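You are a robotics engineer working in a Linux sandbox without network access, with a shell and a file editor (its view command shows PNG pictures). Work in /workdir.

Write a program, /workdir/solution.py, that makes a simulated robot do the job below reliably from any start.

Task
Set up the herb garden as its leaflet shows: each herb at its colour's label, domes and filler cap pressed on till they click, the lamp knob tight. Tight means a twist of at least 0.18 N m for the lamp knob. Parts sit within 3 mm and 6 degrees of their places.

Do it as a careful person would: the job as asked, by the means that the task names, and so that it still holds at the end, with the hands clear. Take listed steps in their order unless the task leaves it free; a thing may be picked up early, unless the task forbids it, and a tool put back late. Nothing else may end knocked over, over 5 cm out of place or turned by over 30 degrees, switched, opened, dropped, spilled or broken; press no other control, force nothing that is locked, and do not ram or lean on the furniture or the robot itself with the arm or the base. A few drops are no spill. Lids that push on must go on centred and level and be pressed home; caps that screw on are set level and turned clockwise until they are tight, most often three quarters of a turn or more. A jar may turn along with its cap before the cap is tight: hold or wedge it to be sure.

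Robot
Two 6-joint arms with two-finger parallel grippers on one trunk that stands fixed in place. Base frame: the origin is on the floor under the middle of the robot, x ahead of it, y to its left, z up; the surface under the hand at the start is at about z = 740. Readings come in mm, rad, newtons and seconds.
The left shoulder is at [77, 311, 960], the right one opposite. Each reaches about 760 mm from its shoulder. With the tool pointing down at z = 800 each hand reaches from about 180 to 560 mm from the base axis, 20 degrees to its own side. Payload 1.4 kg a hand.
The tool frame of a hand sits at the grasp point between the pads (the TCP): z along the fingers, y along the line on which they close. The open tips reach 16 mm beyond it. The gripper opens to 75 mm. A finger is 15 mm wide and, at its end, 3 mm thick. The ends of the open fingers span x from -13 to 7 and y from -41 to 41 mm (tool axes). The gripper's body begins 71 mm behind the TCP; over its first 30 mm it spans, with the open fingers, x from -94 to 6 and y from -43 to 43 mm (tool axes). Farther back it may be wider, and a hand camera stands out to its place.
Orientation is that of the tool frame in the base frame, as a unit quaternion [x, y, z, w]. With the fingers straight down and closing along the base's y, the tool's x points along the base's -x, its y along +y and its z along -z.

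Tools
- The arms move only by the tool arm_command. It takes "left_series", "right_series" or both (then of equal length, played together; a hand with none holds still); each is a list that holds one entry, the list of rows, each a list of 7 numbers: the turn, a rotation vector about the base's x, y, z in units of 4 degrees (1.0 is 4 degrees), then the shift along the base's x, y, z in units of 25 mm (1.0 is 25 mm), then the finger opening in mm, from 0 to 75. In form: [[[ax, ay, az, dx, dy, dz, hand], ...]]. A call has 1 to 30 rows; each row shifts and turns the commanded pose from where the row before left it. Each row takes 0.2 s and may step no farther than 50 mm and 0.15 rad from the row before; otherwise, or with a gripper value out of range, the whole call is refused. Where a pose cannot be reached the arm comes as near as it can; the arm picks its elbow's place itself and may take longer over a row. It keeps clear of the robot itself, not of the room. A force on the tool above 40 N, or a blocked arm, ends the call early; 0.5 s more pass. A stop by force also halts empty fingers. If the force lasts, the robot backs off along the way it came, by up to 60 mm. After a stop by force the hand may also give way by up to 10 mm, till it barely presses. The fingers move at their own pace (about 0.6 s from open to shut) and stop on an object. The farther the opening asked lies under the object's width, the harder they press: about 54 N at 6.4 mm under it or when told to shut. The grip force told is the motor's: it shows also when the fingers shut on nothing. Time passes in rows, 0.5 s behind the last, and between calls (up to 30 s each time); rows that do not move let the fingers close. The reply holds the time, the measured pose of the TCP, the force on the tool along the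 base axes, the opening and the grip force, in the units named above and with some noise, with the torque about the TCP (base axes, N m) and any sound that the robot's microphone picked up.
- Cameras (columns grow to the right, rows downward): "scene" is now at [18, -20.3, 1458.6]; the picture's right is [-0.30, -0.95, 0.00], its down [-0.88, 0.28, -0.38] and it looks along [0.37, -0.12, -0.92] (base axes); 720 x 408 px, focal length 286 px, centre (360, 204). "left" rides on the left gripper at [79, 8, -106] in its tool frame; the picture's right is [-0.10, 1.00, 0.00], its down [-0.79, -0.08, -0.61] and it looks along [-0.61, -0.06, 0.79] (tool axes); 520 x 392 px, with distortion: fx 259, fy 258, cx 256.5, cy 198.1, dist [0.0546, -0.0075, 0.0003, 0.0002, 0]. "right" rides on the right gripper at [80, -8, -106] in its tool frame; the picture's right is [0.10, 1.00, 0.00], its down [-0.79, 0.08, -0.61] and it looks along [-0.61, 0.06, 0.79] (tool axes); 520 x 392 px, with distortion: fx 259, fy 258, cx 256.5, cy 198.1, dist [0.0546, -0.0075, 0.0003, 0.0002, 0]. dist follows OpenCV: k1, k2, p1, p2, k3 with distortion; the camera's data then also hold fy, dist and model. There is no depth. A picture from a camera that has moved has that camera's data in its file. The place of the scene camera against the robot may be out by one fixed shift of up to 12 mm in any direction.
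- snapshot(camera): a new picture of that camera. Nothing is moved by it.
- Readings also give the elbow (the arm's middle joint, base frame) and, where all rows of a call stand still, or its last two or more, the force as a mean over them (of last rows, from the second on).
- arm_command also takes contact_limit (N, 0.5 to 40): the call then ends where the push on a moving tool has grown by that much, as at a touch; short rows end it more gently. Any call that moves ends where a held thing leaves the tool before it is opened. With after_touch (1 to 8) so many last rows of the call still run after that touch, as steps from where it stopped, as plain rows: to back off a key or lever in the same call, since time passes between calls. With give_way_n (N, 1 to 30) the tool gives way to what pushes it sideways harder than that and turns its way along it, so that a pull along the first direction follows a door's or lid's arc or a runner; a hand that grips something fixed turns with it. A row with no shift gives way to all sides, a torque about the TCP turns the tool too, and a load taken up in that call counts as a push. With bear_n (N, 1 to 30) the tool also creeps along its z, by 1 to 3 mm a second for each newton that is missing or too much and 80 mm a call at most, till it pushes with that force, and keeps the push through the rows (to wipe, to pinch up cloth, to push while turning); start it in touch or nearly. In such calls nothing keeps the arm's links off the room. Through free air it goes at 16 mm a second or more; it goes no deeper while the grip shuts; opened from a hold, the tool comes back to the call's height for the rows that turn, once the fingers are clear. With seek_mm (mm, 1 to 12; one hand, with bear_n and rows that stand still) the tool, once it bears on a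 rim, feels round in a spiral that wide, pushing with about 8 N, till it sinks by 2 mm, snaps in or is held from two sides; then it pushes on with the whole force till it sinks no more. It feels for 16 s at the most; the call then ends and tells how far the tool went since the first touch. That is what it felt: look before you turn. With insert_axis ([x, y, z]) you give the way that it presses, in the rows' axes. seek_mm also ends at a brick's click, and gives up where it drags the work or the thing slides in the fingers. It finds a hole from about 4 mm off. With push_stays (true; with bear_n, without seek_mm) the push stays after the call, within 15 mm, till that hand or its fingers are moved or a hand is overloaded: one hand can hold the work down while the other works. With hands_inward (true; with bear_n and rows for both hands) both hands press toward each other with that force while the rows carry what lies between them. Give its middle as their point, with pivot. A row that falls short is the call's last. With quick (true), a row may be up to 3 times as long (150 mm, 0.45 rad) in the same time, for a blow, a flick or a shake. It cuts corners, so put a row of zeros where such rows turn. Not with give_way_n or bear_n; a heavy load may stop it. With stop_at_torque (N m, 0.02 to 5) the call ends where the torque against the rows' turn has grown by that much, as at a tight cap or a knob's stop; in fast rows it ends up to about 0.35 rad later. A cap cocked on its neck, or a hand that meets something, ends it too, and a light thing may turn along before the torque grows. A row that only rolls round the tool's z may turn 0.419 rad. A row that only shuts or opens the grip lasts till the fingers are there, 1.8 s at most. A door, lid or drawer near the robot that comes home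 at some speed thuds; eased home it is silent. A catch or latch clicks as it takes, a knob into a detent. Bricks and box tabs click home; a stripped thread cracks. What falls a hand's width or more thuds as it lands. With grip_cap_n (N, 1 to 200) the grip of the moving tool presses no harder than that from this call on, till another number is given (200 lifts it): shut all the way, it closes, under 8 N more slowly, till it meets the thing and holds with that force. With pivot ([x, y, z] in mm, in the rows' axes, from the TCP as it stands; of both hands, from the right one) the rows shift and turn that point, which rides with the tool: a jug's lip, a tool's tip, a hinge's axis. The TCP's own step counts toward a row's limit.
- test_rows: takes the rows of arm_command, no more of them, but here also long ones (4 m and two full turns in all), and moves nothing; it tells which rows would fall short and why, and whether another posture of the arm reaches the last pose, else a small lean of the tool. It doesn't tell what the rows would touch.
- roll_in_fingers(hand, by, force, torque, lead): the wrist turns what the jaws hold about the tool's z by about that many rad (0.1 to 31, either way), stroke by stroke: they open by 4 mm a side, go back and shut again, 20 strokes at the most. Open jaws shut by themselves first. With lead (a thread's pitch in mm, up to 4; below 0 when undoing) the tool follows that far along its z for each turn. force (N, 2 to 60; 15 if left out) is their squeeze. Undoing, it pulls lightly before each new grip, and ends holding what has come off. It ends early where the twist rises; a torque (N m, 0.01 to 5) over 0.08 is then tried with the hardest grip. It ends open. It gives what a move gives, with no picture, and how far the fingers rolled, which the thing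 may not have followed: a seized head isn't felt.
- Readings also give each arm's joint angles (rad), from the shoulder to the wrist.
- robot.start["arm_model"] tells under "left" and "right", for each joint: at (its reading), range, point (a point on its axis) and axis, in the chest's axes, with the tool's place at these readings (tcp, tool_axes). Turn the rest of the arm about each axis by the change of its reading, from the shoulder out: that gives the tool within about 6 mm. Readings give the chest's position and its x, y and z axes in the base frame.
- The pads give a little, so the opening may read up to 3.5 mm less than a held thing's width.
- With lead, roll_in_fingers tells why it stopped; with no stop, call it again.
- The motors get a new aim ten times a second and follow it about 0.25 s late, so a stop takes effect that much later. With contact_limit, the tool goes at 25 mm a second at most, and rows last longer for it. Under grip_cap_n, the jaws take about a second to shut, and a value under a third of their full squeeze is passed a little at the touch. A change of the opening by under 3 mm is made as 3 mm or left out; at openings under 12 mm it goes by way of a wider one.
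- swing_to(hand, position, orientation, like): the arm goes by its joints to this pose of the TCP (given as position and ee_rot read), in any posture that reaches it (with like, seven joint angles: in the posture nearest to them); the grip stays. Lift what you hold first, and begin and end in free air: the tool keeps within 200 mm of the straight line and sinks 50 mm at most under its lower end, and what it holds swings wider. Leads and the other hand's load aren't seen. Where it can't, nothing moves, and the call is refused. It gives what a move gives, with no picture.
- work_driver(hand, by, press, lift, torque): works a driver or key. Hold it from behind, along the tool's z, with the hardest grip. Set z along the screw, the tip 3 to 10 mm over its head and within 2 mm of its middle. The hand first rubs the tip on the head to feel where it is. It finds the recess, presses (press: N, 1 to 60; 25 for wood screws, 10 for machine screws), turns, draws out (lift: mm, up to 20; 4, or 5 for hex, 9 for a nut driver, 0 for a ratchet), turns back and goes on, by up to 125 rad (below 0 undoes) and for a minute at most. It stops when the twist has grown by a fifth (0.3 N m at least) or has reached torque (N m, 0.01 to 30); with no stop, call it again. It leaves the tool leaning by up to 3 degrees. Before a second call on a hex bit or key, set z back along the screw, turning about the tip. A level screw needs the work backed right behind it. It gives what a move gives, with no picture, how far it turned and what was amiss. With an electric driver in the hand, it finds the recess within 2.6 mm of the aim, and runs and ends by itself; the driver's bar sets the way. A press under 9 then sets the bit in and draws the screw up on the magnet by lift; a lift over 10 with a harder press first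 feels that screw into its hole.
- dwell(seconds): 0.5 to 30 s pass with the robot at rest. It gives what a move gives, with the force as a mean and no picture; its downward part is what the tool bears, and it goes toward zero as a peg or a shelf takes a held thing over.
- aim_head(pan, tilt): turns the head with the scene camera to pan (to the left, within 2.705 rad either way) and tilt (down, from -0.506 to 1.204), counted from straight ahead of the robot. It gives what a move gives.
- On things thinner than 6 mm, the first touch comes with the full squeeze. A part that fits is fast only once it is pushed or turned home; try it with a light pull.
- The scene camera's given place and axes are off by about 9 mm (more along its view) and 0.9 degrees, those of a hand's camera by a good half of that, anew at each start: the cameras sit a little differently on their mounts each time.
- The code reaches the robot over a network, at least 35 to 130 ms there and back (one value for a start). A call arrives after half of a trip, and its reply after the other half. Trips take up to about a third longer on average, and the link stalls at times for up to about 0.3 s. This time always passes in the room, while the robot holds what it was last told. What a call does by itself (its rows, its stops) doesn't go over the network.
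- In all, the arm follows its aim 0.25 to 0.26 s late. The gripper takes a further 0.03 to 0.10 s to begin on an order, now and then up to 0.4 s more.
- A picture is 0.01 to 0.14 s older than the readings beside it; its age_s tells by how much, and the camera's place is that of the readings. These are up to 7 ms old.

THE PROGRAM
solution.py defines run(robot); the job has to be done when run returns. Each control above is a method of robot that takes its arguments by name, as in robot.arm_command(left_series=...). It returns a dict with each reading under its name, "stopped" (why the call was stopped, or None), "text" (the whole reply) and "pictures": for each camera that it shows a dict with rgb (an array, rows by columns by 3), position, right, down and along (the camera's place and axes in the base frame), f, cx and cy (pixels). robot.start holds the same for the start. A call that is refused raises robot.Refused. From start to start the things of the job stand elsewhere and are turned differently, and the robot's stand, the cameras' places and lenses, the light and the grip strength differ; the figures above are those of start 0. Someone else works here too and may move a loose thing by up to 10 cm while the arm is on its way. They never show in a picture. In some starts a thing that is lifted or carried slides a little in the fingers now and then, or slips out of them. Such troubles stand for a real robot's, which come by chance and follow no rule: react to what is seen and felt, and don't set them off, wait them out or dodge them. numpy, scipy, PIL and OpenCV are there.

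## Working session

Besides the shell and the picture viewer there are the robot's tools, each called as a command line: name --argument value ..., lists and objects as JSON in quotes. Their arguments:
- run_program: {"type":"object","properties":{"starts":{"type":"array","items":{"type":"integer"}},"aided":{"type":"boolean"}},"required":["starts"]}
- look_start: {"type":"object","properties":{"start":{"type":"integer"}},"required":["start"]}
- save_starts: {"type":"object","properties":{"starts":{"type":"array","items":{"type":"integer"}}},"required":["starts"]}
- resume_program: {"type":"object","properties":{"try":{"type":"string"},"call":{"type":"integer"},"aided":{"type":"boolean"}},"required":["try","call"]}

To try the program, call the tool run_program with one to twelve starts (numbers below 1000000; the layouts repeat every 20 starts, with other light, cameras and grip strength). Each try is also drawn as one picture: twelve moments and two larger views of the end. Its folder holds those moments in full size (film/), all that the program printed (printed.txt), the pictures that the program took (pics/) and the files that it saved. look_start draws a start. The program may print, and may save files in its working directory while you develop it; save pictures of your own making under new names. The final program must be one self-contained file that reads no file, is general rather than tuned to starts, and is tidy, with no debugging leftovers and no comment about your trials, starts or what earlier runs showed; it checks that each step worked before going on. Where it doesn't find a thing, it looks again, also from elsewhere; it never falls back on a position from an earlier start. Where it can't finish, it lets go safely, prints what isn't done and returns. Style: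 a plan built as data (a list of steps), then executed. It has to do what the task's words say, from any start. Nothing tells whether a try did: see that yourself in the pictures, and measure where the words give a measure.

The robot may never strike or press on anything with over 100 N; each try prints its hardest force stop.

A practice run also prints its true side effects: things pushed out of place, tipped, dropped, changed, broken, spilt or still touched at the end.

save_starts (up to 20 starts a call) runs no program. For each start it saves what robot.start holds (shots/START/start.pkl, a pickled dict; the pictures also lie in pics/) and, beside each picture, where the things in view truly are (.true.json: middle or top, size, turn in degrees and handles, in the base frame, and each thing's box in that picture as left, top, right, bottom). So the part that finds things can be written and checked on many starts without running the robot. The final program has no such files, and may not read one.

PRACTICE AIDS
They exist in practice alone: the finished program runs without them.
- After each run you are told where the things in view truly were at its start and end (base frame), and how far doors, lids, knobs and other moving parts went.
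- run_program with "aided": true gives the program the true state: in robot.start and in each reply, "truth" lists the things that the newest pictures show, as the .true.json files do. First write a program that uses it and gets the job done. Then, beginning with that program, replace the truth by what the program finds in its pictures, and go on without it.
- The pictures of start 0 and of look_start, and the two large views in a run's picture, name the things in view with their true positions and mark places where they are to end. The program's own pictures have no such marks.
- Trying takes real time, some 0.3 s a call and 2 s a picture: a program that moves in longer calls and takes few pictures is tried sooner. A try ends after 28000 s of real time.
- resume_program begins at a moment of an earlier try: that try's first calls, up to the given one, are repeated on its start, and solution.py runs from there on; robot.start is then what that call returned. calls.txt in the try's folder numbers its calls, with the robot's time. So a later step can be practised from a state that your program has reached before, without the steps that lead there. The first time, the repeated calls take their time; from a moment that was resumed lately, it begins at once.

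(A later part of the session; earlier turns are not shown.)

```bash
cd /workdir; sed -n 1,520p dev/sol_039.py
```

```text
"""Sets up the herb garden as its leaflet shows.

The parts are found by laying models of them on the cameras' pictures. The same pictures correct the soft arms
before every grasp and every insertion. PLAN, at the end, lists the steps; each one checks its result, and after
a trouble it begins again from how things then stand.
"""
import contextlib
import dataclasses
import functools
import itertools

import cv2
import numpy as np
from scipy.linalg import block_diag
from scipy.ndimage import maximum_filter1d
from scipy.spatial import ConvexHull
from scipy.spatial.transform import Rotation

# ---------------------------------------------------------------- poses (4 x 4, mm)

UP = np.array([0.0, 0.0, 1.0])
TABLE = 745.0                                             # roughly; the pictures tell the rest


def pose(at=(0, 0, 0), turn=None):
    T = np.eye(4)
    T[:3, 3] = at
    if turn is not None:
        T[:3, :3] = turn
    return T


def spin(vector):
    return cv2.Rodrigues(np.asarray(vector, float))[0]


def spin_of(turn):
    return Rotation.from_matrix(turn[:3, :3]).as_rotvec()


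def about(axis, degrees):
    return spin(np.eye(3)["xyz".index(axis)] * np.radians(degrees))


def inverse(T):
    return pose(-T[:3, :3].T @ T[:3, 3], T[:3, :3].T)


def carry(T, points):
    return np.asarray(points, float) @ T[:3, :3].T + T[:3, 3]


def nudged(T, step):
    """T shifted by step[:3] and turned about its own origin by step[3:], in the outer axes."""
    return pose(T[:3, 3] + step[:3], spin(step[3:]) @ T[:3, :3])


def between(A, B):
    """The step that nudges A to B."""
    return np.r_[B[:3, 3] - A[:3, 3], spin_of(B[:3, :3] @ A[:3, :3].T)]


def blend(A, B, share):
    """A pose so far on the way from A to B, never turning through the back."""
    a, b = (pose(T[:3, 3], about("z", -yaw_of(T)) @ T[:3, :3]) for T in (A, B))
    yaw = np.radians(yaw_of(A) + share * (yaw_of(B) - yaw_of(A)))
    return nudged(nudged(a, share * between(a, b)), np.r_[0, 0, 0, yaw * UP])


def apart(A, B):
    """How far two poses differ, in mm at a hand's breadth from their origins."""
    return np.linalg.norm(between(A, B) * np.repeat([1, 100], 3))


def yaw_of(T):
    return np.degrees(np.arctan2(-T[0, 1], T[1, 1]))


def lean_of(T):
    return np.degrees(np.arccos(np.clip(T[2, 2], -1, 1)))


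def raised(T, height):
    return pose(height * UP) @ T


def lying(T, level):
    """The pose, flat on the table."""
    return pose((*T[:2, 3], level), about("z", yaw_of(T)))


def unit(v):
    return v / (np.linalg.norm(v, axis=-1, keepdims=True) + 1e-12)


def best(rated):
    """Of some (merit, item), the item with the greatest merit."""
    return max(rated, key=lambda pair: pair[0])[1]


# ---------------------------------------------------------------- shapes

MAT, GLASS, SHEEN = (122, 98, 80), (134, 134, 120), (200, 185, 165)


def ring(radius, z, half=(0, 0), at=(0, 0), n=10):
    """The line at `radius` round a rectangle of `half` sides: a circle, a rounded or (n = 0) a sharp rectangle."""
    points = []
    for k, sign in enumerate(np.array([(1, 1), (-1, 1), (-1, -1), (1, -1)])):
        if n == 0:
            points.append(sign * (np.array(half) + radius))
            continue
        for a in (k + np.arange(n + any(half)) / n) * np.pi / 2:
            points.append(sign * half + radius * np.array([np.cos(a), np.sin(a)]))
    return np.c_[np.array(points) + at, np.full(len(points), float(z))]


def sweep(profile, half=(0, 0), at=(0, 0), n=10, tube=False):
    """A solid from rings (radius, z), listed from the bottom out, up and in again."""
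    rings = [ring(r, z, half, at, n) for r, z in profile]
    m, count = len(rings[0]), len(rings)
    faces = []
    for k in range(count if tube else count - 1):
        a, b = k * m, (k + 1) % count * m
        for i in range(m):
            j = (i + 1) % m
            faces += [(a + i, a + j, b + j), (a + i, b + j, b + i)]
    if not tube:
        top = (count - 1) * m
        for i in range(1, m - 1):
            faces += [(0, i + 1, i), (top, top + i, top + i + 1)]
    return np.vstack(rings), np.array(faces)


def block(half, low, high, at=(0, 0)):
    return sweep([(0, low), (0, high)], half, at, 0)


def frame(half, wall, low, high, at=(0, 0)):
    return sweep([(0, low), (wall, low), (wall, high), (0, high)], half, at, 0, True)


def hull(points):
    points = np.array(points, float)
    h = ConvexHull(points, qhull_options="QJ")
    faces = h.simplices.copy()
    a, b, c = points[faces].transpose(1, 0, 2)
    flip = np.sum(np.cross(b - a, c - a) * h.equations[:, :3], 1) < 0
    faces[flip] = faces[flip, ::-1]
    return points, faces


def patch(line):
    """A flat mark that looks up: a label, or the mouth of a hole."""
    return line + 0.02 * UP, np.array([(0, i, i + 1) for i in range(1, len(line) - 1)])


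class Shape:
    """Coloured solids; gives the edges that a camera would see, and what a ray meets."""

    def __init__(self, solids):
        self.clear, self.shiny = solids[0][0] == GLASS, solids[0][0] == SHEEN
        starts = np.cumsum([0] + [len(points) for _, (points, _) in solids])
        self.points = np.vstack([points for _, (points, _) in solids])
        self.faces = np.vstack([faces + start for (_, (_, faces)), start in zip(solids, starts)])
        self.colours = np.vstack([np.tile(colour, (len(faces), 1)) for colour, (_, faces) in solids]).astype(float)
        a, b, c = self.points[self.faces].transpose(1, 0, 2)
        self.normals = unit(np.cross(b - a, c - a))
        sides = {}
        for k, face in enumerate(self.faces.tolist()):
            for i, j in zip(face, face[1:] + face[:1]):
                sides[i, j] = k
        edges = np.array([(i, j, k, sides.get((j, i), k)) for (i, j), k in sides.items() if i < j or (j, i) not in sides])
        bend = np.sum(self.normals[edges[:, 2]] * self.normals[edges[:, 3]], 1)
        bend[edges[:, 2] == edges[:, 3]] = 0
        edges, self.sharp = edges[bend < 0.99999], bend[bend < 0.99999] < 0.6
        self.ends, self.left, self.right = edges[:, :2], self.normals[edges[:, 2]], self.normals[edges[:, 3]]
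        self.middle = (self.points.min(0) + self.points.max(0)) / 2
        self.radius = np.linalg.norm(self.points - self.middle, axis=1).max()

    def depth(self, turn):
        """How far it reaches below its origin when turned so."""
        return -(self.points @ turn[2, :3]).min()

    def outline(self, eye, focal, spacing):
        """Edge numbers and places along them, about `spacing` pixels apart, seen from `eye`."""
        a, b = self.points[self.ends].transpose(1, 0, 2)
        sight = eye - (a + b) / 2
        distance = np.maximum(np.linalg.norm(sight, axis=1), 30)
        left, right = np.sum(self.left * sight, 1) > 0, np.sum(self.right * sight, 1) > 0
        seen = np.flatnonzero((left != right) | (self.sharp & left & right))
        length = np.linalg.norm(np.cross((b - a)[seen], unit(sight[seen])), axis=1) * focal / distance[seen]
        total = np.r_[0, np.cumsum(length)]
        marks = np.arange(spacing / 2, total[-1], spacing)
        k = np.searchsorted(total, marks) - 1
        return seen[k], (marks - total[k]) / length[k]

    @functools.lru_cache(maxsize=None)
    def skin(self, spacing):
        """Points all over the faces, about so far apart."""
        found = []
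        for a, b, c in self.points[self.faces]:
            n = int(np.linalg.norm([b - a, c - b, a - c], axis=1).max() / spacing * 2) + 1
            i, j = np.nonzero(np.add.outer(range(n + 1), range(n + 1)) <= n)
            found.append(a + np.outer(i / n, b - a) + np.outer(j / n, c - a))
        found = np.vstack([self.points] + found)
        return found[np.unique(np.round(found / spacing), axis=0, return_index=True)[1]]

    def cast(self, eye, rays):
        """For unit rays from `eye`: the numbers of those that meet a face, how far off, and which face."""
        towards = self.middle - eye
        near = np.flatnonzero(towards @ towards - np.maximum(rays @ towards, 0) ** 2 < self.radius ** 2)
        front = np.flatnonzero(np.sum((self.points[self.faces[:, 0]] - eye) * self.normals, 1) < 0)
        if not len(near) or not len(front):
            return near[:0], near[:0], near[:0]
        a, b, c = (self.points[self.faces[front]] - eye).transpose(1, 0, 2)
        u, v, w = (rays[near] @ np.cross(p, q).T for p, q in ((b, a), (c, b), (a, c)))
        i, j = np.nonzero((u >= 0) & (v >= 0) & (w >= 0))
        return near[i], np.sum(a * np.cross(c, b), 1)[j] / (u[i, j] + v[i, j] + w[i, j] + 1e-9), front[j]


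class Ground(Shape):
    """The mat: its rim is a landmark, and it hides nothing."""

    def outline(self, eye, focal, spacing):
        return super().outline(eye, focal, 2.5 * spacing)

    def cast(self, eye, rays):
        return np.zeros((3, 0), int)


def cast(things, eye, rays):
    """Distance, shaded colour and number (-1: none) of the first thing on each ray; things are (shape, pose)."""
    depth, colour, owner = np.full(len(rays), 1e4), np.tile(np.array(MAT, float), (len(rays), 1)), np.full(len(rays), -1)
    for k, (shape, T) in enumerate(things):
        i, far, face = shape.cast(carry(inverse(T), eye), rays @ T[:3, :3])
        order = np.argsort(-far)
        order = order[far[order] < depth[i[order]]]
        i, face = i[order], face[order]
        depth[i], owner[i] = far[order], k
        colour[i] = shape.colours[face] * (1 - (0.15 if shape.clear else 0.38) * (1 - shape.normals[face] @ T[2, :3]))[:, None]
    return depth, colour, owner


# ---------------------------------------------------------------- pictures

def hues(colour):
    """Log brightness, redness and yellowness."""
    red, green, blue = np.moveaxis(np.maximum(np.asarray(colour, np.float32)[..., :3], 0), -1, 0)
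    total = red + green + blue + 60
    return np.stack([np.log(total), (red - green) / total, (green - blue) / total], -1)


def kinship(seen, expected):
    """From 1 for hues that the same stuff shows in some light, to 0."""
    miss, vivid = (seen - expected) ** 2, 0.022 + 0.3 * np.linalg.norm(expected[..., 1:], axis=-1)
    return np.exp(-0.5 * (miss[..., 0] / 0.3 ** 2 + (miss[..., 1] + miss[..., 2]) / vivid ** 2))


class Picture:
    """tone holds the colours, balanced on the mat, and as a fourth channel the green tint of clear plastic."""

    def __init__(self, data):
        self.rgb = np.asarray(data["rgb"])
        self.height, self.width = self.rgb.shape[:2]
        self.focal = np.array([data["f"], data.get("fy", data["f"])], float)
        self.centre = np.array([data["cx"], data["cy"]], float) - 0.5 * ("dist" not in data)
        self.dist = np.array(data.get("dist", np.zeros(5)), float)
        axes = np.array([data["right"], data["down"], data["along"]], float).T
        self.told = pose(data["position"], Rotation.from_matrix(axes).as_matrix())
        self.pose = self.told
        tone = cv2.GaussianBlur(self.rgb.astype(np.float32), (0, 0), 0.6)
        grid = np.mgrid[4:self.width:6, 4:self.height:6].reshape(2, -1).T
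        x, y, _ = self.on_level(grid, TABLE).T
        colours = tone[grid[:, 1], grid[:, 0]][(np.abs(x - 480) < 200) & (np.abs(y) < 360)]
        mat = np.array(MAT) * (0.97, 1.04, 1.08)
        for width in (0.03, 0.02, 0.015, 0.015):
            weight = np.exp(-0.5 * np.sum(((hues(colours) - hues(mat)) / [10 * width, width, width]) ** 2, 1))
            mat = (weight @ colours + 10 * mat) / (weight.sum() + 10)
        tone *= MAT / mat
        tint = cv2.GaussianBlur(np.clip(-2000 * hues(tone)[..., 1], -160, 10), (0, 0), 1.2)
        self.tone = np.dstack([tone, tint])

    def blurred(self, sigma):
        return cv2.GaussianBlur(self.tone, (0, 0), max(sigma, 0.1))

    def pixels(self, local):
        """Pixels of points given in the camera's frame."""
        flat = local[..., :2] / np.maximum(local[..., 2:], 1e-3)
        r2 = np.minimum(np.sum(flat ** 2, -1, keepdims=True), 3)
        k1, k2, p1, p2, k3 = self.dist
        x, y = flat[..., :1], flat[..., 1:]
        skew = np.concatenate([2 * p1 * x * y + p2 * (r2 + 2 * x * x), p1 * (r2 + 2 * y * y) + 2 * p2 * x * y], -1)
        return (flat * (1 + r2 * (k1 + r2 * (k2 + r2 * k3))) + skew) * self.focal + self.centre

    def project(self, points):
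        return self.pixels(carry(inverse(self.pose), points))

    def rays(self, pixels):
        K = np.array([[self.focal[0], 0, self.centre[0]], [0, self.focal[1], self.centre[1]], [0, 0, 1]])
        flat = cv2.undistortPoints(np.asarray(pixels, float).reshape(-1, 1, 2), K, self.dist)[:, 0]
        return unit(np.c_[flat, np.ones(len(flat))] @ self.pose[:3, :3].T)

    def on_level(self, pixels, z):
        rays, eye = self.rays(pixels), self.pose[:3, 3]
        return eye + rays * ((z - eye[2]) / np.minimum(rays[:, 2:], -1e-3))

    def inside(self, pixels, border=3):
        return np.all((pixels > border) & (pixels < [self.width - 1 - border, self.height - 1 - border]), -1)

    def sample(self, pixels, image=None):
        pixels = np.asarray(pixels, np.float32)
        grid = pixels.reshape(len(pixels), -1, 2)
        image = self.tone if image is None else image
        out = np.vstack([cv2.remap(image, g[..., 0], g[..., 1], cv2.INTER_LINEAR, borderMode=cv2.BORDER_REPLICATE)
                         for g in np.array_split(grid, len(grid) // 30000 + 1)])
        return out.reshape(pixels.shape[:-1] + image.shape[2:])

    def edges(self, pixels, normals, contrast, reach, floor=2.0):
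        """For each point the offset of the likeliest edge along its normal, and that edge's weight (0: none)."""
        steps = np.arange(-reach - 1, reach + 1.01, 0.5)
        line = pixels[:, None] + steps[:, None] * normals[:, None]
        side = 1.2 * normals[:, None, ::-1] * [1, -1]
        colour = (self.sample(line - side) + self.sample(line) + self.sample(line + side)) / 3
        change = colour[:, 2:] - colour[:, :-2]
        known = np.linalg.norm(contrast, axis=1, keepdims=True) > 12
        slope = np.where(known, np.einsum("nkc,nc->nk", change, unit(contrast)), np.linalg.norm(change[..., :3], axis=2)) / 3 ** 0.5
        before, at, after, steps = slope[:, :-2], slope[:, 1:-1], slope[:, 2:], steps[2:-2]
        peak = (at >= before) & (at > after) & (at > floor)
        merit = peak * np.sqrt(np.abs(at)) * np.exp(-0.5 * (steps / (0.6 * reach)) ** 2)
        row, k = np.arange(len(pixels)), merit.argmax(1)
        before, at, after = before[row, k], at[row, k], after[row, k]
        offset = steps[k] + 0.25 * (after - before) / np.maximum(2 * at - before - after, 1e-6)
        found = peak[row, k]
        return np.where(found, offset, 0), found * np.where(known[:, 0], 1, 0.3) * at ** 2 / (at ** 2 + (2.5 * floor) ** 2)


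# ---------------------------------------------------------------- the kit (mm; origins at the middle of the foot, x to the back)

WHITE, PALE, GREY, BLACK = (245, 236, 225), (180, 172, 160), (153, 153, 143), (66, 63, 60)
STEEL, GLARE, RUBBER, HOLE = (170, 165, 155), (340, 335, 325), (48, 48, 48), (60, 49, 40)
BLUE, FOAM, SOIL = (80, 135, 182), (42, 102, 152), (50, 34, 22)
HERBS = {"basil": (80, 150, 68), "dill": (234, 185, 57), "thyme": (144, 91, 163), "chive": (234, 126, 59)}
HOLES = [(36, -52), (36, 52), (-26, -52), (-26, 52)]
LABELS = [(5.2, -52.2), (5.2, 52.2), (-58.4, -52.2), (-58.4, 52.2)]
FILLER, SOCKET, PUMP_POCKET, FILTER_POCKET = (-44, 0), (85, 0), (0, 22), (0, -24)
TANK, RIM, FLOOR, DECK_TOP, BOSS = (68.1, 88.2), 58, 6, 12, 18.3


def slab(half, corner, profile, at=(0, 0), n=5):
    return sweep([(corner + out, z) for out, z in profile], np.subtract(half, corner), at, n)


def handle(half, x, low, high):
    return slab(half, 2.5, [(0, low), (0, high - 2.5), (-0.7, high - 0.7), (-2.4, high)], (x, 0), 2)


def deck_solids(herbs=()):
    return ([(GREY, slab(TANK, 16, [(0, 7), (0, DECK_TOP)])), (GREY, handle((18.4, 5), 7, DECK_TOP, 29)),
             (GREY, block(np.subtract(TANK, 20), 0, 7)), (HOLE, patch(ring(10.2, DECK_TOP, at=FILLER)))]
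            + [(HOLE, patch(ring(16.6, DECK_TOP, at=at))) for at in HOLES]
            + [(HERBS[herb], patch(ring(0, DECK_TOP, (4.1, 18), at, 0))) for herb, at in zip(herbs, LABELS)])


class Kind:
    """A sort of part. folds: how many ways round it looks the same (0: round); tips: the height at which the fingertips
    hold it; widths: its width between them, by the tool's yaw on it; squeeze: the grip that it takes (N)."""

    def __init__(self, solids, count=1, folds=0, tips=None, widths=None, squeeze=None, hold=0, shape=Shape):
        self.solids, self.shape, self.count, self.folds = solids, shape(solids), count, folds
        self.tips, self.widths, self.squeeze, self.hold = tips, widths, squeeze, hold
        self.height = self.shape.points[:, 2].max()
        quarters = [pose(self.shape.middle, about("y", angle)) @ pose(-self.shape.middle) for angle in range(0, 360, 90)]
        self.flips = [flip for flip in quarters if self.same_after(flip[:3, :3])]
        self.guises = [self.mirroring(stance) for stance in self.stances()] if self.shape.shiny else []

    def same_after(self, turn):
        """Whether it looks the same when turned so about its middle."""
        corners = self.shape.points - self.shape.middle
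        return set(map(tuple, np.round(corners @ turn.T))) == set(map(tuple, np.round(corners)))

    def righted(self, T):
        """Of the poses that look like T, the one that leans least."""
        return min((T @ flip for flip in self.flips), key=lean_of)

    def mirroring(self, stance):
        """How bare metal may look in that stance: the face that looks up mirrors the light, the others the mat."""
        shape = Shape(self.solids)
        metal = np.all(shape.colours == SHEEN, 1)
        shape.colours[metal] = np.where(np.abs(shape.normals[metal] @ stance[2:3, :3].T) > 0.7, GLARE, MAT)
        return shape

    @property
    def steady(self):
        """The lean (degrees) from which it surely drops back onto its foot."""
        foot = np.ptp(self.shape.points[self.shape.points[:, 2] < 1, :2], axis=0).min() / 2
        return 0.65 * np.degrees(np.arctan2(foot, self.shape.skin(4)[:, 2].mean()))

    def stances(self):
        """The poses in which it can lie on a level and that look different, upright first."""
        def height(turn):
            return self.shape.skin(4).mean(0) @ turn[2] + self.shape.depth(turn)

        turns = [min((about(axis, angle) for angle in range(70, 111)), key=height) for axis in "yx"[:1 + bool(self.folds)]]
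        turns = [turn for turn in turns + [about("y", 180)] if height(turn) < 35 and not self.same_after(turn)]
        return [np.eye(4)] + [pose(self.shape.depth(turn) * UP, turn) for turn in turns]


KIT = {
    "tank": Kind([(WHITE, slab(TANK, 16, [(0, 0), (0, RIM), (-4, RIM), (-4, FLOOR)])), (WHITE, frame((7.2, 12.5), 6.3, 20, 56, SOCKET)),
                  (PALE, patch(ring(12, FLOOR, np.subtract(TANK, 16), n=5))),
                  (GREY, frame((15, 21), 4, FLOOR, 16, PUMP_POCKET)), (GREY, frame((17.8, 7.9), 3, FLOOR, 17.7, FILTER_POCKET))],
                 folds=1, tips=36, widths={90: 4}, squeeze=50, hold=-66),
    "deck": Kind(deck_solids(), folds=1, tips=15, widths={0: 10}, squeeze=50, hold=3),
    "lamp": Kind([(WHITE, slab((32, 75), 14, [(-1.5, 0), (0, 1.5), (0, 10.1), (-1.5, 11.6)])), (GREY, handle((20.6, 5.8), 13.3, 11.6, 26.8)),
                  (WHITE, block((20.4, 13), 0, 10.7, (52.4, 0))), (WHITE, frame((5.5, 8.2), 6.8, 0, BOSS, SOCKET))],
                 folds=1, tips=14.5, widths={0: 11.6}, squeeze=50, hold=13.7),
    "mast": Kind([(SHEEN, slab((6.9, 11.9), 1.2, [(0, 0), (0, 135.5)], n=1)), (BLACK, block((5.4, 8.2), 135.5, 153.7)),
                  (STEEL, sweep([(2.7, 153.7), (2.7, 168)], n=4))], folds=2, tips=100, widths={0: 24, 90: 14}, squeeze=35),
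    "pump": Kind([(BLACK, block((14, 19.8), 0, 31.2)), (GREY, sweep([(4.5, 31.2), (4.5, 44)], n=5))],
                 folds=2, tips=16, widths={0: 40, 90: 28}, squeeze=25),
    "filter": Kind([(FOAM, block((17, 7), 0, 34))], folds=2, tips=18, widths={0: 14, 90: 34}, squeeze=25),
    "basket": Kind([(WHITE, sweep([(12.1, 0), (16.7, 38), (20.6, 38), (20.6, 45.8), (19.6, 47.6), (14.4, 47.6), (13.2, 46), (9.5, 4)]))],
                   count=4, tips=41, widths={0: 41}, squeeze=10),
    **{herb: Kind([(SOIL, sweep([(9.2, 0), (12.3, 36), (12.4, 50.2)])), (colour, sweep([(12.5, 50.2), (12.5, 56)]))],
                  tips=47, widths={0: 25}, squeeze=6) for herb, colour in HERBS.items()},
    "cap": Kind([(BLUE, sweep([(13, 8), (13, 18.8), (11.5, 20.5)])), (RUBBER, sweep([(9, 0), (9, 8)]))], tips=11, widths={0: 26}, squeeze=15),
    "knob": Kind([(BLACK, sweep([(7.7, 0), (7.7, 5), (12.2, 5), (12.2, 16)])), ((5, 5, 5), patch(ring(3, 16, n=5)))],
                 tips=5.5, widths={0: 24.5}, squeeze=25),
    "dome": Kind([(GLASS, sweep([(22.9, 0), (22.2, 23), (20.4, 28), (13.3, 33.8), (1, 35.8)]))],
                 count=4, tips=12, widths={0: 47}, squeeze=8),
    "holder": Kind([(STEEL, sweep([(11.2, 0), (14.6, 0), (14.6, 14), (11.2, 14)], tube=True))], count=0),
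    "stand": Kind([(STEEL, frame((7.8, 12.9), 4, 0, 17.8))], count=0, folds=2),
    "mat": Kind([(MAT, slab((169.5, 349.5), 19.5, [(0, -9), (0, 0)]))], count=0, folds=2, shape=Ground),
}
STANDS_IN = {"mast": "stand", **{herb: "holder" for herb in HERBS}}
MAST_IN_STAND = Shape([(MAT, KIT["mast"].solids[0][1]), KIT["mast"].solids[1], *KIT["stand"].solids])
TENON, END_FOR_END = Shape(KIT["mast"].solids[1:2]), pose(135.5 * UP, about("y", 180))
TANK_IN_SHADE = Shape(KIT["tank"].solids[:2] + [(HOLE, patch(ring(16, RIM, np.subtract(TANK, 16), n=5)))])


class Thing:
    """Something in the room. host is what it has been built onto, stand what it came in, refuge where it may be left."""

    def __init__(self, name, T, shape=None):
        self.name, self.kind, self.pose = name, KIT.get(name), T
        self.shape = shape or self.kind.shape
        self.host = self.stand = None
        self.lost, self.refuge = False, T

    @property
    def middle(self):
        return carry(self.pose, self.shape.middle)

    @property
    def in_stand(self):
        return bool(self.stand) and np.linalg.norm(between(self.stand.pose, self.pose)[:3]) < 8

    @property
    def upright(self):
        return lean_of(self.pose) < 20

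    def covers(self, other):
        """Whether the other's middle lies over this thing's ground plan."""
        plan = carry(self.pose, self.shape.points)[:, :2].astype(np.float32)
        return cv2.pointPolygonTest(cv2.convexHull(plan), other.middle[:2].tolist(), True) > -6


# ---------------------------------------------------------------- the hand (tool frame)

# Cuts through a finger: z, then x of its edges near to and far from the camera, then y of its inner and outer face.
FINGER = np.array([(-63.3, 8.6, -89.7, 3.1, 22.6), (-54.2, 7.7, -67.8, 2.7, 22.7), (-31, 6.1, -48.5, 2.3, 14.9),
                   (-12.2, 6.1, -30.7, 0.7, 7), (15.7, 5.1, -7.6, 0, 2.6)])
TIP, PAD, TIPS = np.array([-1.5, 0, 15.7]), np.array([-2.0, 0, 10]), np.array([(5.1, 0, 15.7), (-7.6, 0, 15.7)])


def finger(side, pad=0.0):
    cuts = FINGER + pad * np.array([0.5, 1, -1, -1, 1])
    points = np.array([[(near, inner, z), (near, outer, z), (far, outer, z), (far, inner, z)] for z, near, far, inner, outer in cuts])
    faces = sweep([(0, z) for z in cuts[:, 0]], (1, 1), n=0)[1]
    return Shape([(RUBBER, (points.reshape(-1, 3) * [1, side, 1], faces[:, ::side]))])


FINGERS = {side: finger(side) for side in (1, -1)}
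SCREENS = {side: finger(side, 1.0) for side in (1, -1)}
BODY = Shape([(RUBBER, block((53, 50), -101, -60, (-43, 0))), (RUBBER, block((45, 42), -190, -101, (-44, 0)))])
CAMERA = Shape([(RUBBER, hull([(x + dx, y, z + dz) for x, z, r in ((82, -109, 17), (5, -170, 10))
                               for dx in (-r, r) for dz in (-r, r) for y in (-r - 8, r + 8)]))])


def hand_parts(tool, width):
    """What of a hand hides things from its camera."""
    return [Thing("finger", tool @ pose((0, side * width / 2, 0)), SCREENS[side]) for side in (1, -1)] + [Thing("hand", tool, BODY)]


def hand_points(width):
    """Points all over a hand that is open so wide."""
    return np.vstack([FINGERS[side].skin(5) + (0, side * width / 2, 0) for side in (1, -1)] + [BODY.skin(6), CAMERA.skin(8)])


# ---------------------------------------------------------------- kinematics

DOWN = np.diag([-1.0, 1.0, -1.0])


def pointing(yaw, tilt):
    """The tool turned by yaw about the vertical, its fingers leaning away from the camera by tilt."""
    return about("z", yaw) @ about("y", -tilt) @ DOWN


def tilt_of(tool):
    return np.degrees(np.arctan2(-tool[2, 0], -tool[2, 2]))


class Chain:
    """One arm's joints. Joint angles and poses may come in stacks."""

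    def __init__(self, start, side):
        model = start["arm_model"][side]
        chest = pose(start["chest position"], Rotation.from_matrix(np.transpose(start["chest axes"])).as_matrix())
```

```bash
cd /workdir; sed -n 520,1000p dev/sol_039.py
```

```text
        chest = pose(start["chest position"], Rotation.from_matrix(np.transpose(start["chest axes"])).as_matrix())
        self.real = real = np.linalg.norm(model["axis"], axis=1) > 0.5
        self.rest = np.array(model["at"])[real]
        self.low, self.high = np.array(model["range"])[real].T
        self.points = carry(chest, model["point"])[real]
        self.axes = unit(np.array(model["axis"])[real]) @ chest[:3, :3].T
        self.tool = chest @ pose(model["tcp"], Rotation.from_matrix(np.transpose(model["tool_axes"])).as_matrix())
        self.twists = np.zeros((6, 4, 4))
        self.twists[:, :3, :3] = np.cross(np.eye(3), self.axes[:, None])
        self.bend(np.zeros(15))

    def bend(self, flaws):
        """Shifts the joints' zeros (6 numbers), the tool on the wrist (6) and the whole arm (3)."""
        self.rest, self.points = self.rest - flaws[:6], self.points + flaws[12:]
        self.tool = pose(flaws[12:]) @ self.tool @ pose(flaws[6:9], spin(flaws[9:12]))
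        self.twists[:, :3, 3] = np.cross(self.points, self.axes)

    def bending(self, q):
        """How the tool shifts and turns with each flaw."""
        T, J = self.forward(q)
        return np.c_[J, np.kron(np.eye(2), T[:3, :3]), np.eye(6, 3)]

    def forward(self, q):
        """The tool's pose, and how it shifts and turns with each joint."""
        turn = (q - self.rest)[..., None, None]
        links = np.eye(4) + np.sin(turn) * self.twists + (1 - np.cos(turn)) * (self.twists @ self.twists)
        for k in range(1, 6):
            links[..., k, :, :] = links[..., k - 1, :, :] @ links[..., k, :, :]
        T = links[..., 5, :, :] @ self.tool
        axes = np.einsum("...kij,kj->...ki", links[..., :3, :3], self.axes)
        points = np.einsum("...kij,kj->...ki", links[..., :3, :3], self.points) + links[..., :3, 3]
        return T, np.concatenate([np.cross(axes, T[..., None, :3, 3] - points), axes], -1).swapaxes(-1, -2)

    def solve(self, T, q, rounds=30):
        """Joint angles near q for the pose T, and by how many mm they miss it."""
        q = np.broadcast_to(q, T.shape[:-2] + (6,)).copy()
        scale = np.array([1, 1, 1, 200, 200, 200])
        for _ in range(rounds):
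            now, J = self.forward(q)
            turn = Rotation.from_matrix(T[..., :3, :3] @ now[..., :3, :3].swapaxes(-1, -2)).as_rotvec()
            miss = np.concatenate([T[..., :3, 3] - now[..., :3, 3], turn], -1) * scale
            if np.abs(miss).max() < 0.003:
                break
            J = J * scale[:, None]
            step = np.linalg.solve(J.swapaxes(-1, -2) @ J + 60 * np.eye(6), J.swapaxes(-1, -2) @ miss[..., None])[..., 0]
            q = np.clip(q + step / np.maximum(1, np.abs(step).max(-1, keepdims=True) / 0.4), self.low, self.high)
        return q, np.linalg.norm(miss, axis=-1)


# ---------------------------------------------------------------- fitting outlines to a picture

PRIOR = 1.5                                               # what a pose's spread counts for beside one clear edge point


def loose(shift, rise, lean, yaw):
    """How far a pose may be out: mm along the table and upright, degrees about a level and the upright axis."""
    return np.diag(np.r_[shift, shift, rise, np.radians([lean, lean, yaw])])


class Outline:
    """The edges of some things that a picture should show; screens only hide them. Once the things are nearly
    placed, the colours of bare metal and of the background are taken from the picture.
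    A row holds: the thing's number, a point and its edge's direction, the contrast across it, and which way is outward."""

    def __init__(self, picture, things, screens=(), placed=False):
        self.picture, self.things = picture, things
        eye, parts = picture.pose[:3, 3], []
        for k, thing in enumerate(things):
            edge, along = thing.shape.outline(carry(inverse(thing.pose), eye), picture.focal[0], 2.5)
            a, b = thing.shape.points[thing.shape.ends[edge]].transpose(1, 0, 2)
            parts.append(np.c_[np.full(len(edge), k), a + (b - a) * along[:, None], unit(b - a), np.zeros((len(edge), 5))])
        self.rows = np.vstack(parts)
        local = carry(inverse(picture.pose), self.lines()[0])
        self.rows = self.rows[picture.inside(picture.pixels(local)) & (np.abs(local[:, :2]).max(1) < 1.5 * local[:, 2] - 20)]
        if not len(self.rows):
            return
        points, pixels, normals = self.lines()
        rays = picture.rays(np.r_[pixels + 0.5 * normals, pixels - 0.5 * normals])
        solid = [(thing.shape, thing.pose) for thing in [*things, *screens]]
        depth, colour, owner = (a.reshape((2, -1) + a.shape[1:]) for a in cast(solid, eye, rays))
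        if placed:
            beyond = picture.sample(np.stack([pixels + 3.5 * normals, pixels - 3.5 * normals]))
            unknown = np.array([shape.shiny for shape, _ in solid] + [True])[owner]
            colour = np.where(unknown[..., None], beyond[..., :3], colour)
        glass = np.array([shape.clear for shape, _ in solid] + [False])[owner]
        self.rows[:, 7:10] = (colour[0] - colour[1]) * ~glass.any(0)[:, None]
        self.rows[:, 10] = 60.0 * (1 * glass[0] - glass[1]) * (owner.min(0) < 0)
        self.rows[:, 11] = (1 * (owner[1] == self.owner) - (owner[0] == self.owner)) * (0.5 + glass.any(0))
        clear = depth.max(0) > np.linalg.norm(points - eye, axis=1) - 3
        screened = np.any((owner >= len(things)) & (depth < np.linalg.norm(points - eye, axis=1) + 3), 0)
        self.rows = self.rows[clear & ~screened & (np.linalg.norm(self.rows[:, 7:11], axis=1) > 12)]

    @property
    def owner(self):
        return self.rows[:, 0].astype(int)

    def lines(self):
        """Where the samples are now: in space, in the picture, and the normals of their edges there."""
        T = np.array([thing.pose for thing in self.things])[self.owner]
        points = np.einsum("nij,nj->ni", T[:, :3, :3], self.rows[:, 1:4]) + T[:, :3, 3]
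        pixels = self.picture.project(points)
        ahead = self.picture.project(points + 0.1 * np.einsum("nij,nj->ni", T[:, :3, :3], self.rows[:, 4:7]))
        return points, pixels, unit(ahead - pixels)[:, ::-1] * [1, -1]

    def measure(self, reach):
        """Per sample: the offset of the likeliest edge, and its weight."""
        return self.picture.edges(*self.lines()[1:], self.rows[:, 7:11], reach)

    def motions(self, freedoms):
        """How each sample moves in the picture with each of the freedoms' steps."""
        points, pixels, _ = self.lines()
        slope = np.stack([self.picture.project(points + 0.01 * e) - pixels for e in np.eye(3)], -1) / 0.01
        columns = []
        for free in freedoms:
            sign = np.array([thing in free.group for thing in self.things], float)[self.owner] - (self.picture in free.group)
            columns.append(sign[:, None, None] * np.dstack([slope, np.cross((points - free.centre)[:, None], slope)]) @ free.spread)
        return np.dstack(columns)

    def agreement(self):
        """Per thing: the share of its samples that lie on an edge, and their number."""
        if not len(self.rows):
            return {thing: (0.0, 0) for thing in self.things}
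        offset, weight = self.measure(2)
        strength = np.minimum(np.linalg.norm(self.rows[:, 7:11], axis=1), 80)
        hit = (np.abs(offset) < 1.1) * np.minimum(weight / np.minimum(strength / 130, 0.5), 1)
        good, total, count = (np.bincount(self.owner, w, len(self.things)) for w in (hit * strength, strength, None))
        return {thing: (good[k] / max(total[k], 1), count[k]) for k, thing in enumerate(self.things)}


def share_of(shares, things, most=np.inf):
    """How well some things show together, each counting for so many points at most; and at how many points."""
    share, count = np.transpose([shares[thing] for thing in things])
    count = np.minimum(count, most)
    return share @ count / max(count.sum(), 1), count.sum()


def move(group, change):
    for member in group:
        member.pose = change @ member.pose


def put(group, poses):
    for member, T in zip(group, poses):
        member.pose = T


class Freedom:
    """Things and pictures that may move as one, turning about a centre; moved counts in units of the spread."""

    def __init__(self, group, spread, centre=None):
        self.group, self.spread, self.moved = group, spread, np.zeros(6)
        self.centre = group[0].middle if centre is None else centre

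    def go(self, moved):
        was, now = (nudged(pose(self.centre), self.spread @ step) for step in (self.moved, moved))
        move(self.group, now @ inverse(was))
        self.moved = moved


def fit(views, freedoms, *stages, placed=True):
    """Lays things' outlines on the edges in some views (picture, things, screens), and tells how the last view agrees.
    Each stage draws the outlines anew and lists how far off edges are sought. Things may look a little swollen or shrunk."""
    for reaches in stages:
        outlines = [Outline(*view, placed) for view in views]
        swell = block_diag(*[outline.rows[:, 11:] * np.eye(len(outline.things))[outline.owner] for outline in outlines])
        swell = swell[:, swell.any(0)]
        for reach in reaches if len(swell) > 5 else ():
            seen = [outline for outline in outlines if len(outline.rows)]
            offset, weight = np.hstack([outline.measure(reach) for outline in seen])
            J = np.c_[np.vstack([np.einsum("ni,nik->nk", outline.lines()[2], outline.motions(freedoms)) for outline in seen]), swell]
            moved, step = np.concatenate([free.moved for free in freedoms] + [np.zeros(swell.shape[1])]), np.zeros(J.shape[1])
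            for _ in range(5):
                trust = weight / (1 + ((offset - J @ step) / (0.3 * reach)) ** 2)
                step = np.linalg.solve(J.T @ (J * trust[:, None]) + PRIOR * np.eye(len(step)), J.T @ (trust * offset) - PRIOR * moved)
            for k, free in enumerate(freedoms):
                free.go((moved + step)[6 * k:6 * k + 6])
    return outlines[-1].agreement()


def scatter(view, free, width):
    """Tries thousands of moves of a freedom, so many spreads wide and then ever closer round the best, for the one
    that lays most samples on edges."""
    outline = Outline(*view)
    if len(outline.rows) < 12:
        return
    draw, picture = np.random.default_rng(0), outline.picture
    chance = np.bincount(outline.owner)[outline.owner] ** -0.5
    use = draw.choice(len(chance), min(len(chance), 160), replace=False, p=chance / chance.sum())
    pixels, normals = (a[use, None] for a in outline.lines()[1:])
    motions, contrast, elite = outline.motions([free])[use], unit(outline.rows[use, 7:11]), np.zeros((1, 6))
    for count, size, blur in ((6000, 1, 2), (2000, 0.35, 1.6), (1500, 0.15, 1.2), (1000, 0.06, 1)):
        tries = np.r_[elite, elite[draw.integers(len(elite), size=count)] + draw.normal(0, width * size, (count, 6))]
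        at, soft = pixels + (motions @ (tries - free.moved).T).swapaxes(1, 2), picture.blurred(blur)
        change = picture.sample(at + 1.4 * blur * normals, soft) - picture.sample(at - 1.4 * blur * normals, soft)
        merit = np.tanh(np.einsum("nkc,nc->nk", change, contrast) / 30).mean(0) - 0.015 * np.linalg.norm(tries, axis=1) / width
        elite = tries[np.argsort(-merit)[:12]]
    free.go(elite[0])


def refit(view, free, widths, bonus=0.0, least=0.0):
    """Searches ever wider till the view agrees well, and keeps what agrees best for how far it moves things.
    A move has to gain the bonus, and to reach the least share. Tells the agreement."""
    start, shares = free.moved, Outline(*view, True).agreement()
    rated = [(max(share_of(shares, view[1], 200)[0] + bonus, least), (start, shares))]
    for width in widths:
        if max(merit for merit, _ in rated) < 0.7:
            free.go(start)
            if width:
                scatter(view, free, width)
            shares = fit([view], [free], (3, 3) if width else (5, 4), (3, 2))
            rated.append((share_of(shares, view[1], 200)[0] - min(0.02 * np.linalg.norm(free.moved), 0.3), (free.moved, shares)))
    moved, shares = best(rated)
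    free.go(moved)
    return shares


# ---------------------------------------------------------------- searching a picture

@functools.lru_cache(maxsize=None)
def template(shape, azimuth, elevation):
    """Points on a shape and just outside its outline as seen from that side (degrees), the shape's hues there,
    and what each point counts for when it shows that hue."""
    right, up, back = (about("z", azimuth + 90) @ about("x", 90 - elevation)).T
    flat = (shape.points - shape.middle) @ np.c_[right, up]
    low, high = flat.min(0), flat.max(0)
    margin = 3 + 0.1 * (high - low).min()
    counts = np.round(np.sqrt(260 * (high - low + 2 * margin) / (high - low + 2 * margin)[::-1])).astype(int)
    u, v = np.meshgrid(*map(np.linspace, low - margin, high + margin, counts))
    board = shape.middle + u.reshape(-1, 1) * right + v.reshape(-1, 1) * up
    eye = shape.middle + 600 * back
    rays = unit(board - eye)
    depth, colour, owner = cast([(shape, np.eye(4))], eye, rays)
    on = owner == 0
    distance = np.linalg.norm(board[~on, None] - board[on], axis=2)
    rim = np.abs(distance.min(1) - margin) < 0.6 * margin
    shades = hues(np.r_[colour[on], colour[on][distance[rim].argmin(1)]])
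    worth = 1.05 - kinship(hues(MAT), shades)
    worth[:on.sum()] /= worth[:on.sum()].sum()
    worth[on.sum():] /= -worth[on.sum():].sum() / 0.8
    return np.r_[(eye + rays * depth[:, None])[on], board[~on][rim]], shades, worth


def likeness(picture, shape, poses, blur):
    """How well the picture's colours show the shape at each of these poses (1 at best)."""
    view = unit(np.einsum("nji,nj->ni", poses[:, :3, :3], picture.pose[:3, 3] - poses[:, :3, 3]) - shape.middle)
    sides = np.round(np.degrees(np.c_[np.arctan2(view[:, 1], view[:, 0]) / 20, np.arcsin(view[:, 2]) / 12])).astype(int)
    local, soft, score = inverse(picture.pose) @ poses, hues(picture.blurred(blur)), np.zeros(len(poses))
    for side in np.unique(sides, axis=0):
        use = np.flatnonzero(np.all(sides == side, 1))
        points, shades, worth = template(shape, 20 * side[0], 12 * side[1])
        pixels = picture.pixels((points @ local[use, :3, :3].swapaxes(1, 2) + local[use, None, :3, 3]).astype(np.float32))
        score[use] = np.where(picture.inside(pixels, 0), kinship(picture.sample(pixels, soft), shades), 0.3) @ worth
    return score


def search(picture, shape, folds, stance, low, high, wanted, ground=None):
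    """The likeliest poses of a shape that rests in `stance` somewhere between the corners low and high.
    ground tells at what height it would rest at each of some poses."""
    girth = np.ptp(carry(stance, shape.points)[:, :2], axis=0).min()
    step, turn = 2 + min(girth / 5, 12), np.radians(min(30, 1500 / shape.radius))
    eye = picture.pose[:3, 3]
    yaws = np.arange(0, 2 * np.pi / folds, turn) if folds else [0]
    grid = np.stack(np.meshgrid(np.arange(low[0], high[0], step), np.arange(low[1], high[1], step), yaws), -1).reshape(-1, 3)

    def poses(places):
        T = np.tile(np.eye(4), (len(places), 1, 1))
        yaw = places[:, 2] if folds else np.arctan2(eye[1] - places[:, 1], eye[0] - places[:, 0])
        T[:, :2, 3], T[:, :3, :3] = places[:, :2], Rotation.from_rotvec(yaw[:, None] * UP).as_matrix()
        T = T @ stance
        T[:, 2, 3] = ground(T) if ground else stance[2, 3]
        return T

    middles = carry(inverse(picture.pose), (poses(grid) @ np.r_[shape.middle, 1])[:, :3])
    seen = picture.inside(picture.pixels(middles)) & (np.abs(middles[:, :2]).max(1) < 1.5 * middles[:, 2] - 30)
    if not seen.any():
        return []
    grid, scale = grid[seen], picture.focal[0] / np.median(middles[seen, 2])
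    peaks = []
    for place in grid[np.argsort(-likeness(picture, shape, poses(grid), 0.15 * step * scale))[:2000]]:
        if len(peaks) < 2 * wanted + 6 and all(np.hypot(*(place - other)[:2]) > 1.5 * step or abs(place[2] - other[2]) > 1.5 * turn for other in peaks):
            peaks.append(place)
    peaks = np.array(peaks)
    pattern = np.stack(np.meshgrid([0, -step, step], [0, -step, step], [0, -turn, turn] if folds else [0]), -1).reshape(-1, 3)
    for size in (0.6, 0.4, 0.25, 0.12):
        near = peaks[:, None] + size * pattern
        score = likeness(picture, shape, poses(near.reshape(-1, 3)), 0).reshape(len(peaks), -1)
        peaks = near[np.arange(len(peaks)), score.argmax(1)]
    return sorted(zip(score.max(1), poses(peaks)), key=lambda found: -found[0])


def slanted(picture, shape, T, ground):
    """The likeliest pose near T for a shape that may lean on other things; ground tells at what height it would rest."""
    draw, elite = np.random.default_rng(0), T[None]
    for size in (1, 0.7, 0.5, 0.3, 0.2, 0.1):
        steps = draw.normal(0, size * np.array([shape.radius / 5, shape.radius / 5, 0, 0.4, 0.4, 0.15]), (500, 6))
        poses = elite[draw.integers(len(elite), size=len(steps))] @ pose(shape.middle)
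        poses[:, :3, 3] += steps[:, :3]
        poses[:, :3, :3] = Rotation.from_rotvec(steps[:, 3:]).as_matrix() @ poses[:, :3, :3]
        poses = poses @ pose(-shape.middle)
        poses[:, 2, 3] = ground(poses) + draw.normal(0, 2, len(poses))
        poses = np.r_[elite, poses]
        elite = poses[np.argsort(-likeness(picture, shape, poses, 2 * size))[:10]]
    return elite[0]


# ---------------------------------------------------------------- moving a soft arm

STIFFNESS = np.array([80.0, 80, 80, 10, 10, 10])          # N m per rad
SLACK = np.array([4.8, 14.4, 5.5, 3.8, 4, 3.6]) / 1000    # rad by which a joint trails its aim
PLAY = np.array([2, 0.9, 0, 0, 0.5, 0.4]) / 1000          # rad by which it trails its reading
BENT = 0.5                                                # rad at the elbow: a straighter arm is unsteady
FLAWS = np.diag(np.repeat([0.03, 3, 0.02, 3], [6, 3, 3, 3]))
BULK = np.array([(82, 0, -109, 1), (0, 0, -190, 1)])      # camera and wrist, which keep off the robot's trunk
UNSTEADY = np.diag(np.repeat([0.9, 0.004], 3))            # what steady flaws leave unexplained of the tool's pose


class Trouble(Exception):
    """A step did not go as it should."""


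class Stopped(Trouble):
    """The robot ended a move early."""


class Arm:
    """Poses are true ones. They come from the joints by a chain whose flaws are learnt from the hand's camera,
    plus the error that the last picture still showed."""

    def __init__(self, robot, side):
        self.robot, self.side, self.sign = robot, side, 1 if side == "left" else -1
        self.chain, self.ideal, self.doubt = Chain(robot.start, side), Chain(robot.start, side), FLAWS ** 2
        self.q = self.ideal.rest
        self.error, self.way, self.sag = np.zeros((3, 6))
        self.read(robot.start)
        self.aim, self.opening = self.told, 75
        self.mount = inverse(self.pose) @ Picture(robot.start["pictures"][side]).told
        self.held = self.grasp = self.span = None
        self.heard = ""

    def read(self, reply):
        angles = np.array(reply[self.side + "_joint angles"])[self.chain.real]
        self.q = np.clip(self.q, angles - PLAY, angles + PLAY)
        self.told = pose(reply[self.side + "_position"], Rotation.from_quat(reply[self.side + "_ee_rot"]).as_matrix())
        self.width = reply[self.side + "_grip_width"]

    @property
    def pose(self):
        return nudged(self.chain.forward(self.q)[0], self.error)

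    def spread(self):
        """How far the tool's pose may be out."""
        slopes = self.chain.bending(self.q)
        return np.linalg.cholesky(slopes @ self.doubt @ slopes.T + UNSTEADY ** 2)

    def learn(self, q, true_pose):
        """Takes in where the tool was seen at these joint angles; a surprise counts for less."""
        slopes, miss = self.chain.bending(q), between(self.chain.forward(q)[0], true_pose)
        known = slopes @ self.doubt @ slopes.T
        surprise = miss @ np.linalg.solve(known + UNSTEADY ** 2, miss)
        gain = self.doubt @ slopes.T @ np.linalg.inv(known + UNSTEADY ** 2 * (1 + surprise / 3))
        self.chain.bend(gain @ miss)
        self.doubt = self.doubt - gain @ slopes @ self.doubt + (FLAWS / 300) ** 2

    def correct(self, true_pose):
        self.learn(self.q, true_pose)
        self.error = between(self.chain.forward(self.q)[0], true_pose)

    def as_read(self, poses):
        poses = np.array(poses)
        poses[..., :3, 3] -= self.error[:3]
        poses[..., :3, :3] = spin(-self.error[3:]) @ poses[..., :3, :3]
        return poses

    def reaches(self, poses, spare=0):
        """Which of these poses are in reach, with so many mm to spare."""
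        poses = self.as_read(poses)
        bulk = poses @ BULK.T
        free = np.all((bulk[..., 0, :] > 195) | (np.abs(bulk[..., 1, :]) > 230), -1)
        poses[..., :2, 3] += spare * unit(poses[..., :2, 3] - self.chain.points[0, :2])
        q, miss = self.chain.solve(poses, self.chain.rest)
        early = 2 * (self.ideal.rest - self.chain.rest)   # a joint whose zero is out meets one of its stops early
        play = np.minimum(q - self.chain.low + np.minimum(early, 0), self.chain.high - np.maximum(early, 0) - q).min(-1)
        return free & (miss < 0.5) & (play > 0.005 * spare) & (q[..., 2] > BENT)

    def leaning(self, poses):
        """The poses, leant back toward the shoulder as far as it takes to reach them."""
        leans = np.radians(np.arange(0, 36, 3))
        axes = [np.cross(np.r_[unit(T[:2, 3] - self.chain.points[0, :2]), 0], UP) for T in poses]
        tries = np.array([[nudged(T, np.r_[0, 0, 0, lean * axis]) for lean in leans] for T, axis in zip(poses, axes)])
        least = self.reaches(tries.reshape(-1, 4, 4), 4).reshape(len(poses), -1).argmax(1)
        eased = np.max(least - np.abs(np.subtract.outer(range(len(poses)), range(len(poses)))), 1)
        return list(tries[np.arange(len(poses)), eased])

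    def play(self, aims, rest=1, **options):
        """Commands these poses one after the other."""
        rows = []
        for aim in aims:
            step = between(self.aim, aim)
            n = int(max(np.linalg.norm(step[:3]) / 48, np.linalg.norm(step[3:]) / 0.145)) + 1
            rows += [[*(np.degrees(step[3:]) / 4 / n).tolist(), *(step[:3] / 25 / n).tolist(), float(self.opening)]] * n
            self.aim = aim
        rows += [[0.0] * 6 + [float(self.opening)]] * rest
        for first in range(0, len(rows), 30):
            reply = self.robot.arm_command(**{self.side + "_series": [rows[first:first + 30]]}, **options)
            self.read(reply)
            self.heard += reply["text"]
            if reply["stopped"]:
                self.aim = self.told
            if self.held:
                self.keep(reply["stopped"] or "")
            if reply["stopped"]:
                raise Stopped(f"the {self.side} arm stopped: {reply['stopped']}")

    def keep(self, stop):
        """Carries the held thing along, unless it has slipped out."""
        thing = self.held
        thing.pose = self.pose @ self.grasp
        if "left the tool" in stop or self.width < self.span - 6:
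            self.held, thing.lost = None, True
            raise Trouble(f"the {thing.name} has slipped out of the fingers")

    def follow(self, poses, loads=None, rest=1, **options):
        """One pose a row, each joint led by its friction; loads are what the tool is to exert (N, N m)."""
        self.error = self.error * np.exp(-(apart(self.pose, poses[-1]) / 80) ** 2)
        for seed in (self.q, self.chain.rest):
            path, miss = self.chain.solve(self.as_read(poses), seed)
            if miss.max() < 3:
                break
        else:
            raise Trouble(f"the {self.side} arm does not reach")
        aims, turning = [], self.q.copy()
        for k, q in enumerate(path):
            ahead = path[min(k + 1, len(path) - 1)] - turning
            moves = np.abs(ahead) > 0.0008
            self.way, turning = np.where(moves, np.sign(ahead), self.way), np.where(moves, q, turning)
            aims.append(q + self.way * SLACK)
            if loads is not None:
                aims[-1] += (loads[k] * np.repeat([0.001, 1], 3)) @ self.chain.forward(path[k])[1] / STIFFNESS
        self.play([nudged(aim, self.sag) for aim in self.ideal.forward(np.array(aims))[0]], rest, **options)
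        return between(*self.ideal.forward(np.array([self.q, path[-1]]))[0])

    def line(self, goal, pace):
        """Poses on the straight way to the goal, at most `pace` mm apart, easing in at the end."""
        start = self.pose
        step = between(start, goal)
        n = int(max(np.linalg.norm(step[:3]), 250 * np.linalg.norm(step[3:])) / pace * 1.4) + 1
        return [nudged(start, step * (1 - (1 - k / n) ** 1.4)) for k in range(1, n + 1)]

    def glide(self, poses):
        """Follows poses through free air, and learns from where the tool comes to rest."""
        most = np.repeat([4, 0.016], 3)
        self.sag = np.clip(self.sag + 0.3 * np.clip(self.follow(poses), -most, most), -4 * most, 4 * most)

    def settle(self, goal, within, pace=12, point=(0, 0, 0), tries=3):
        """Goes to the goal, till the given point of the tool is within so many mm of its place."""
        for _ in range(tries):
            miss = carry(self.pose, point) - carry(goal, point)
            if np.hypot(*miss[:2]) < within and abs(miss[2]) < 0.6 + within and np.linalg.norm(between(self.pose, goal)[3:]) < 0.01 + 0.01 * within:
                break
            self.glide(self.line(goal, pace))

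    def fingers(self, opening, squeeze=None):
        self.opening = opening
        self.play([], 2, **({"grip_cap_n": squeeze} if squeeze else {}))


# ---------------------------------------------------------------- what stands where

REGION = np.array([(300.0, -420), (690, 420)])
HEAD_VIEWS = [(0, 0.95), (0.35, 1.15), (-0.35, 1.15)]
HAND_VIEWS = [((350, 200, 245), 0, 12, 0), ((380, 230, 175), 0, 8, 75), ((470, 220, 200), 0, 15, 30), ((420, 190, 190), -65, 10, 50)]
PARKED = (300, 370, 275)
SLIDE = np.diag([1, 0.4, 3, *np.radians([1.0, 4.0, 1.0])])     # how a part may shift between fingers that close along y


class Bench:
    """The things on the table, kept up from pictures."""

    def __init__(self, robot):
        self.robot, self.things, self.level = robot, [], TABLE
        self.arms = [Arm(robot, side) for side in ("left", "right")]
```

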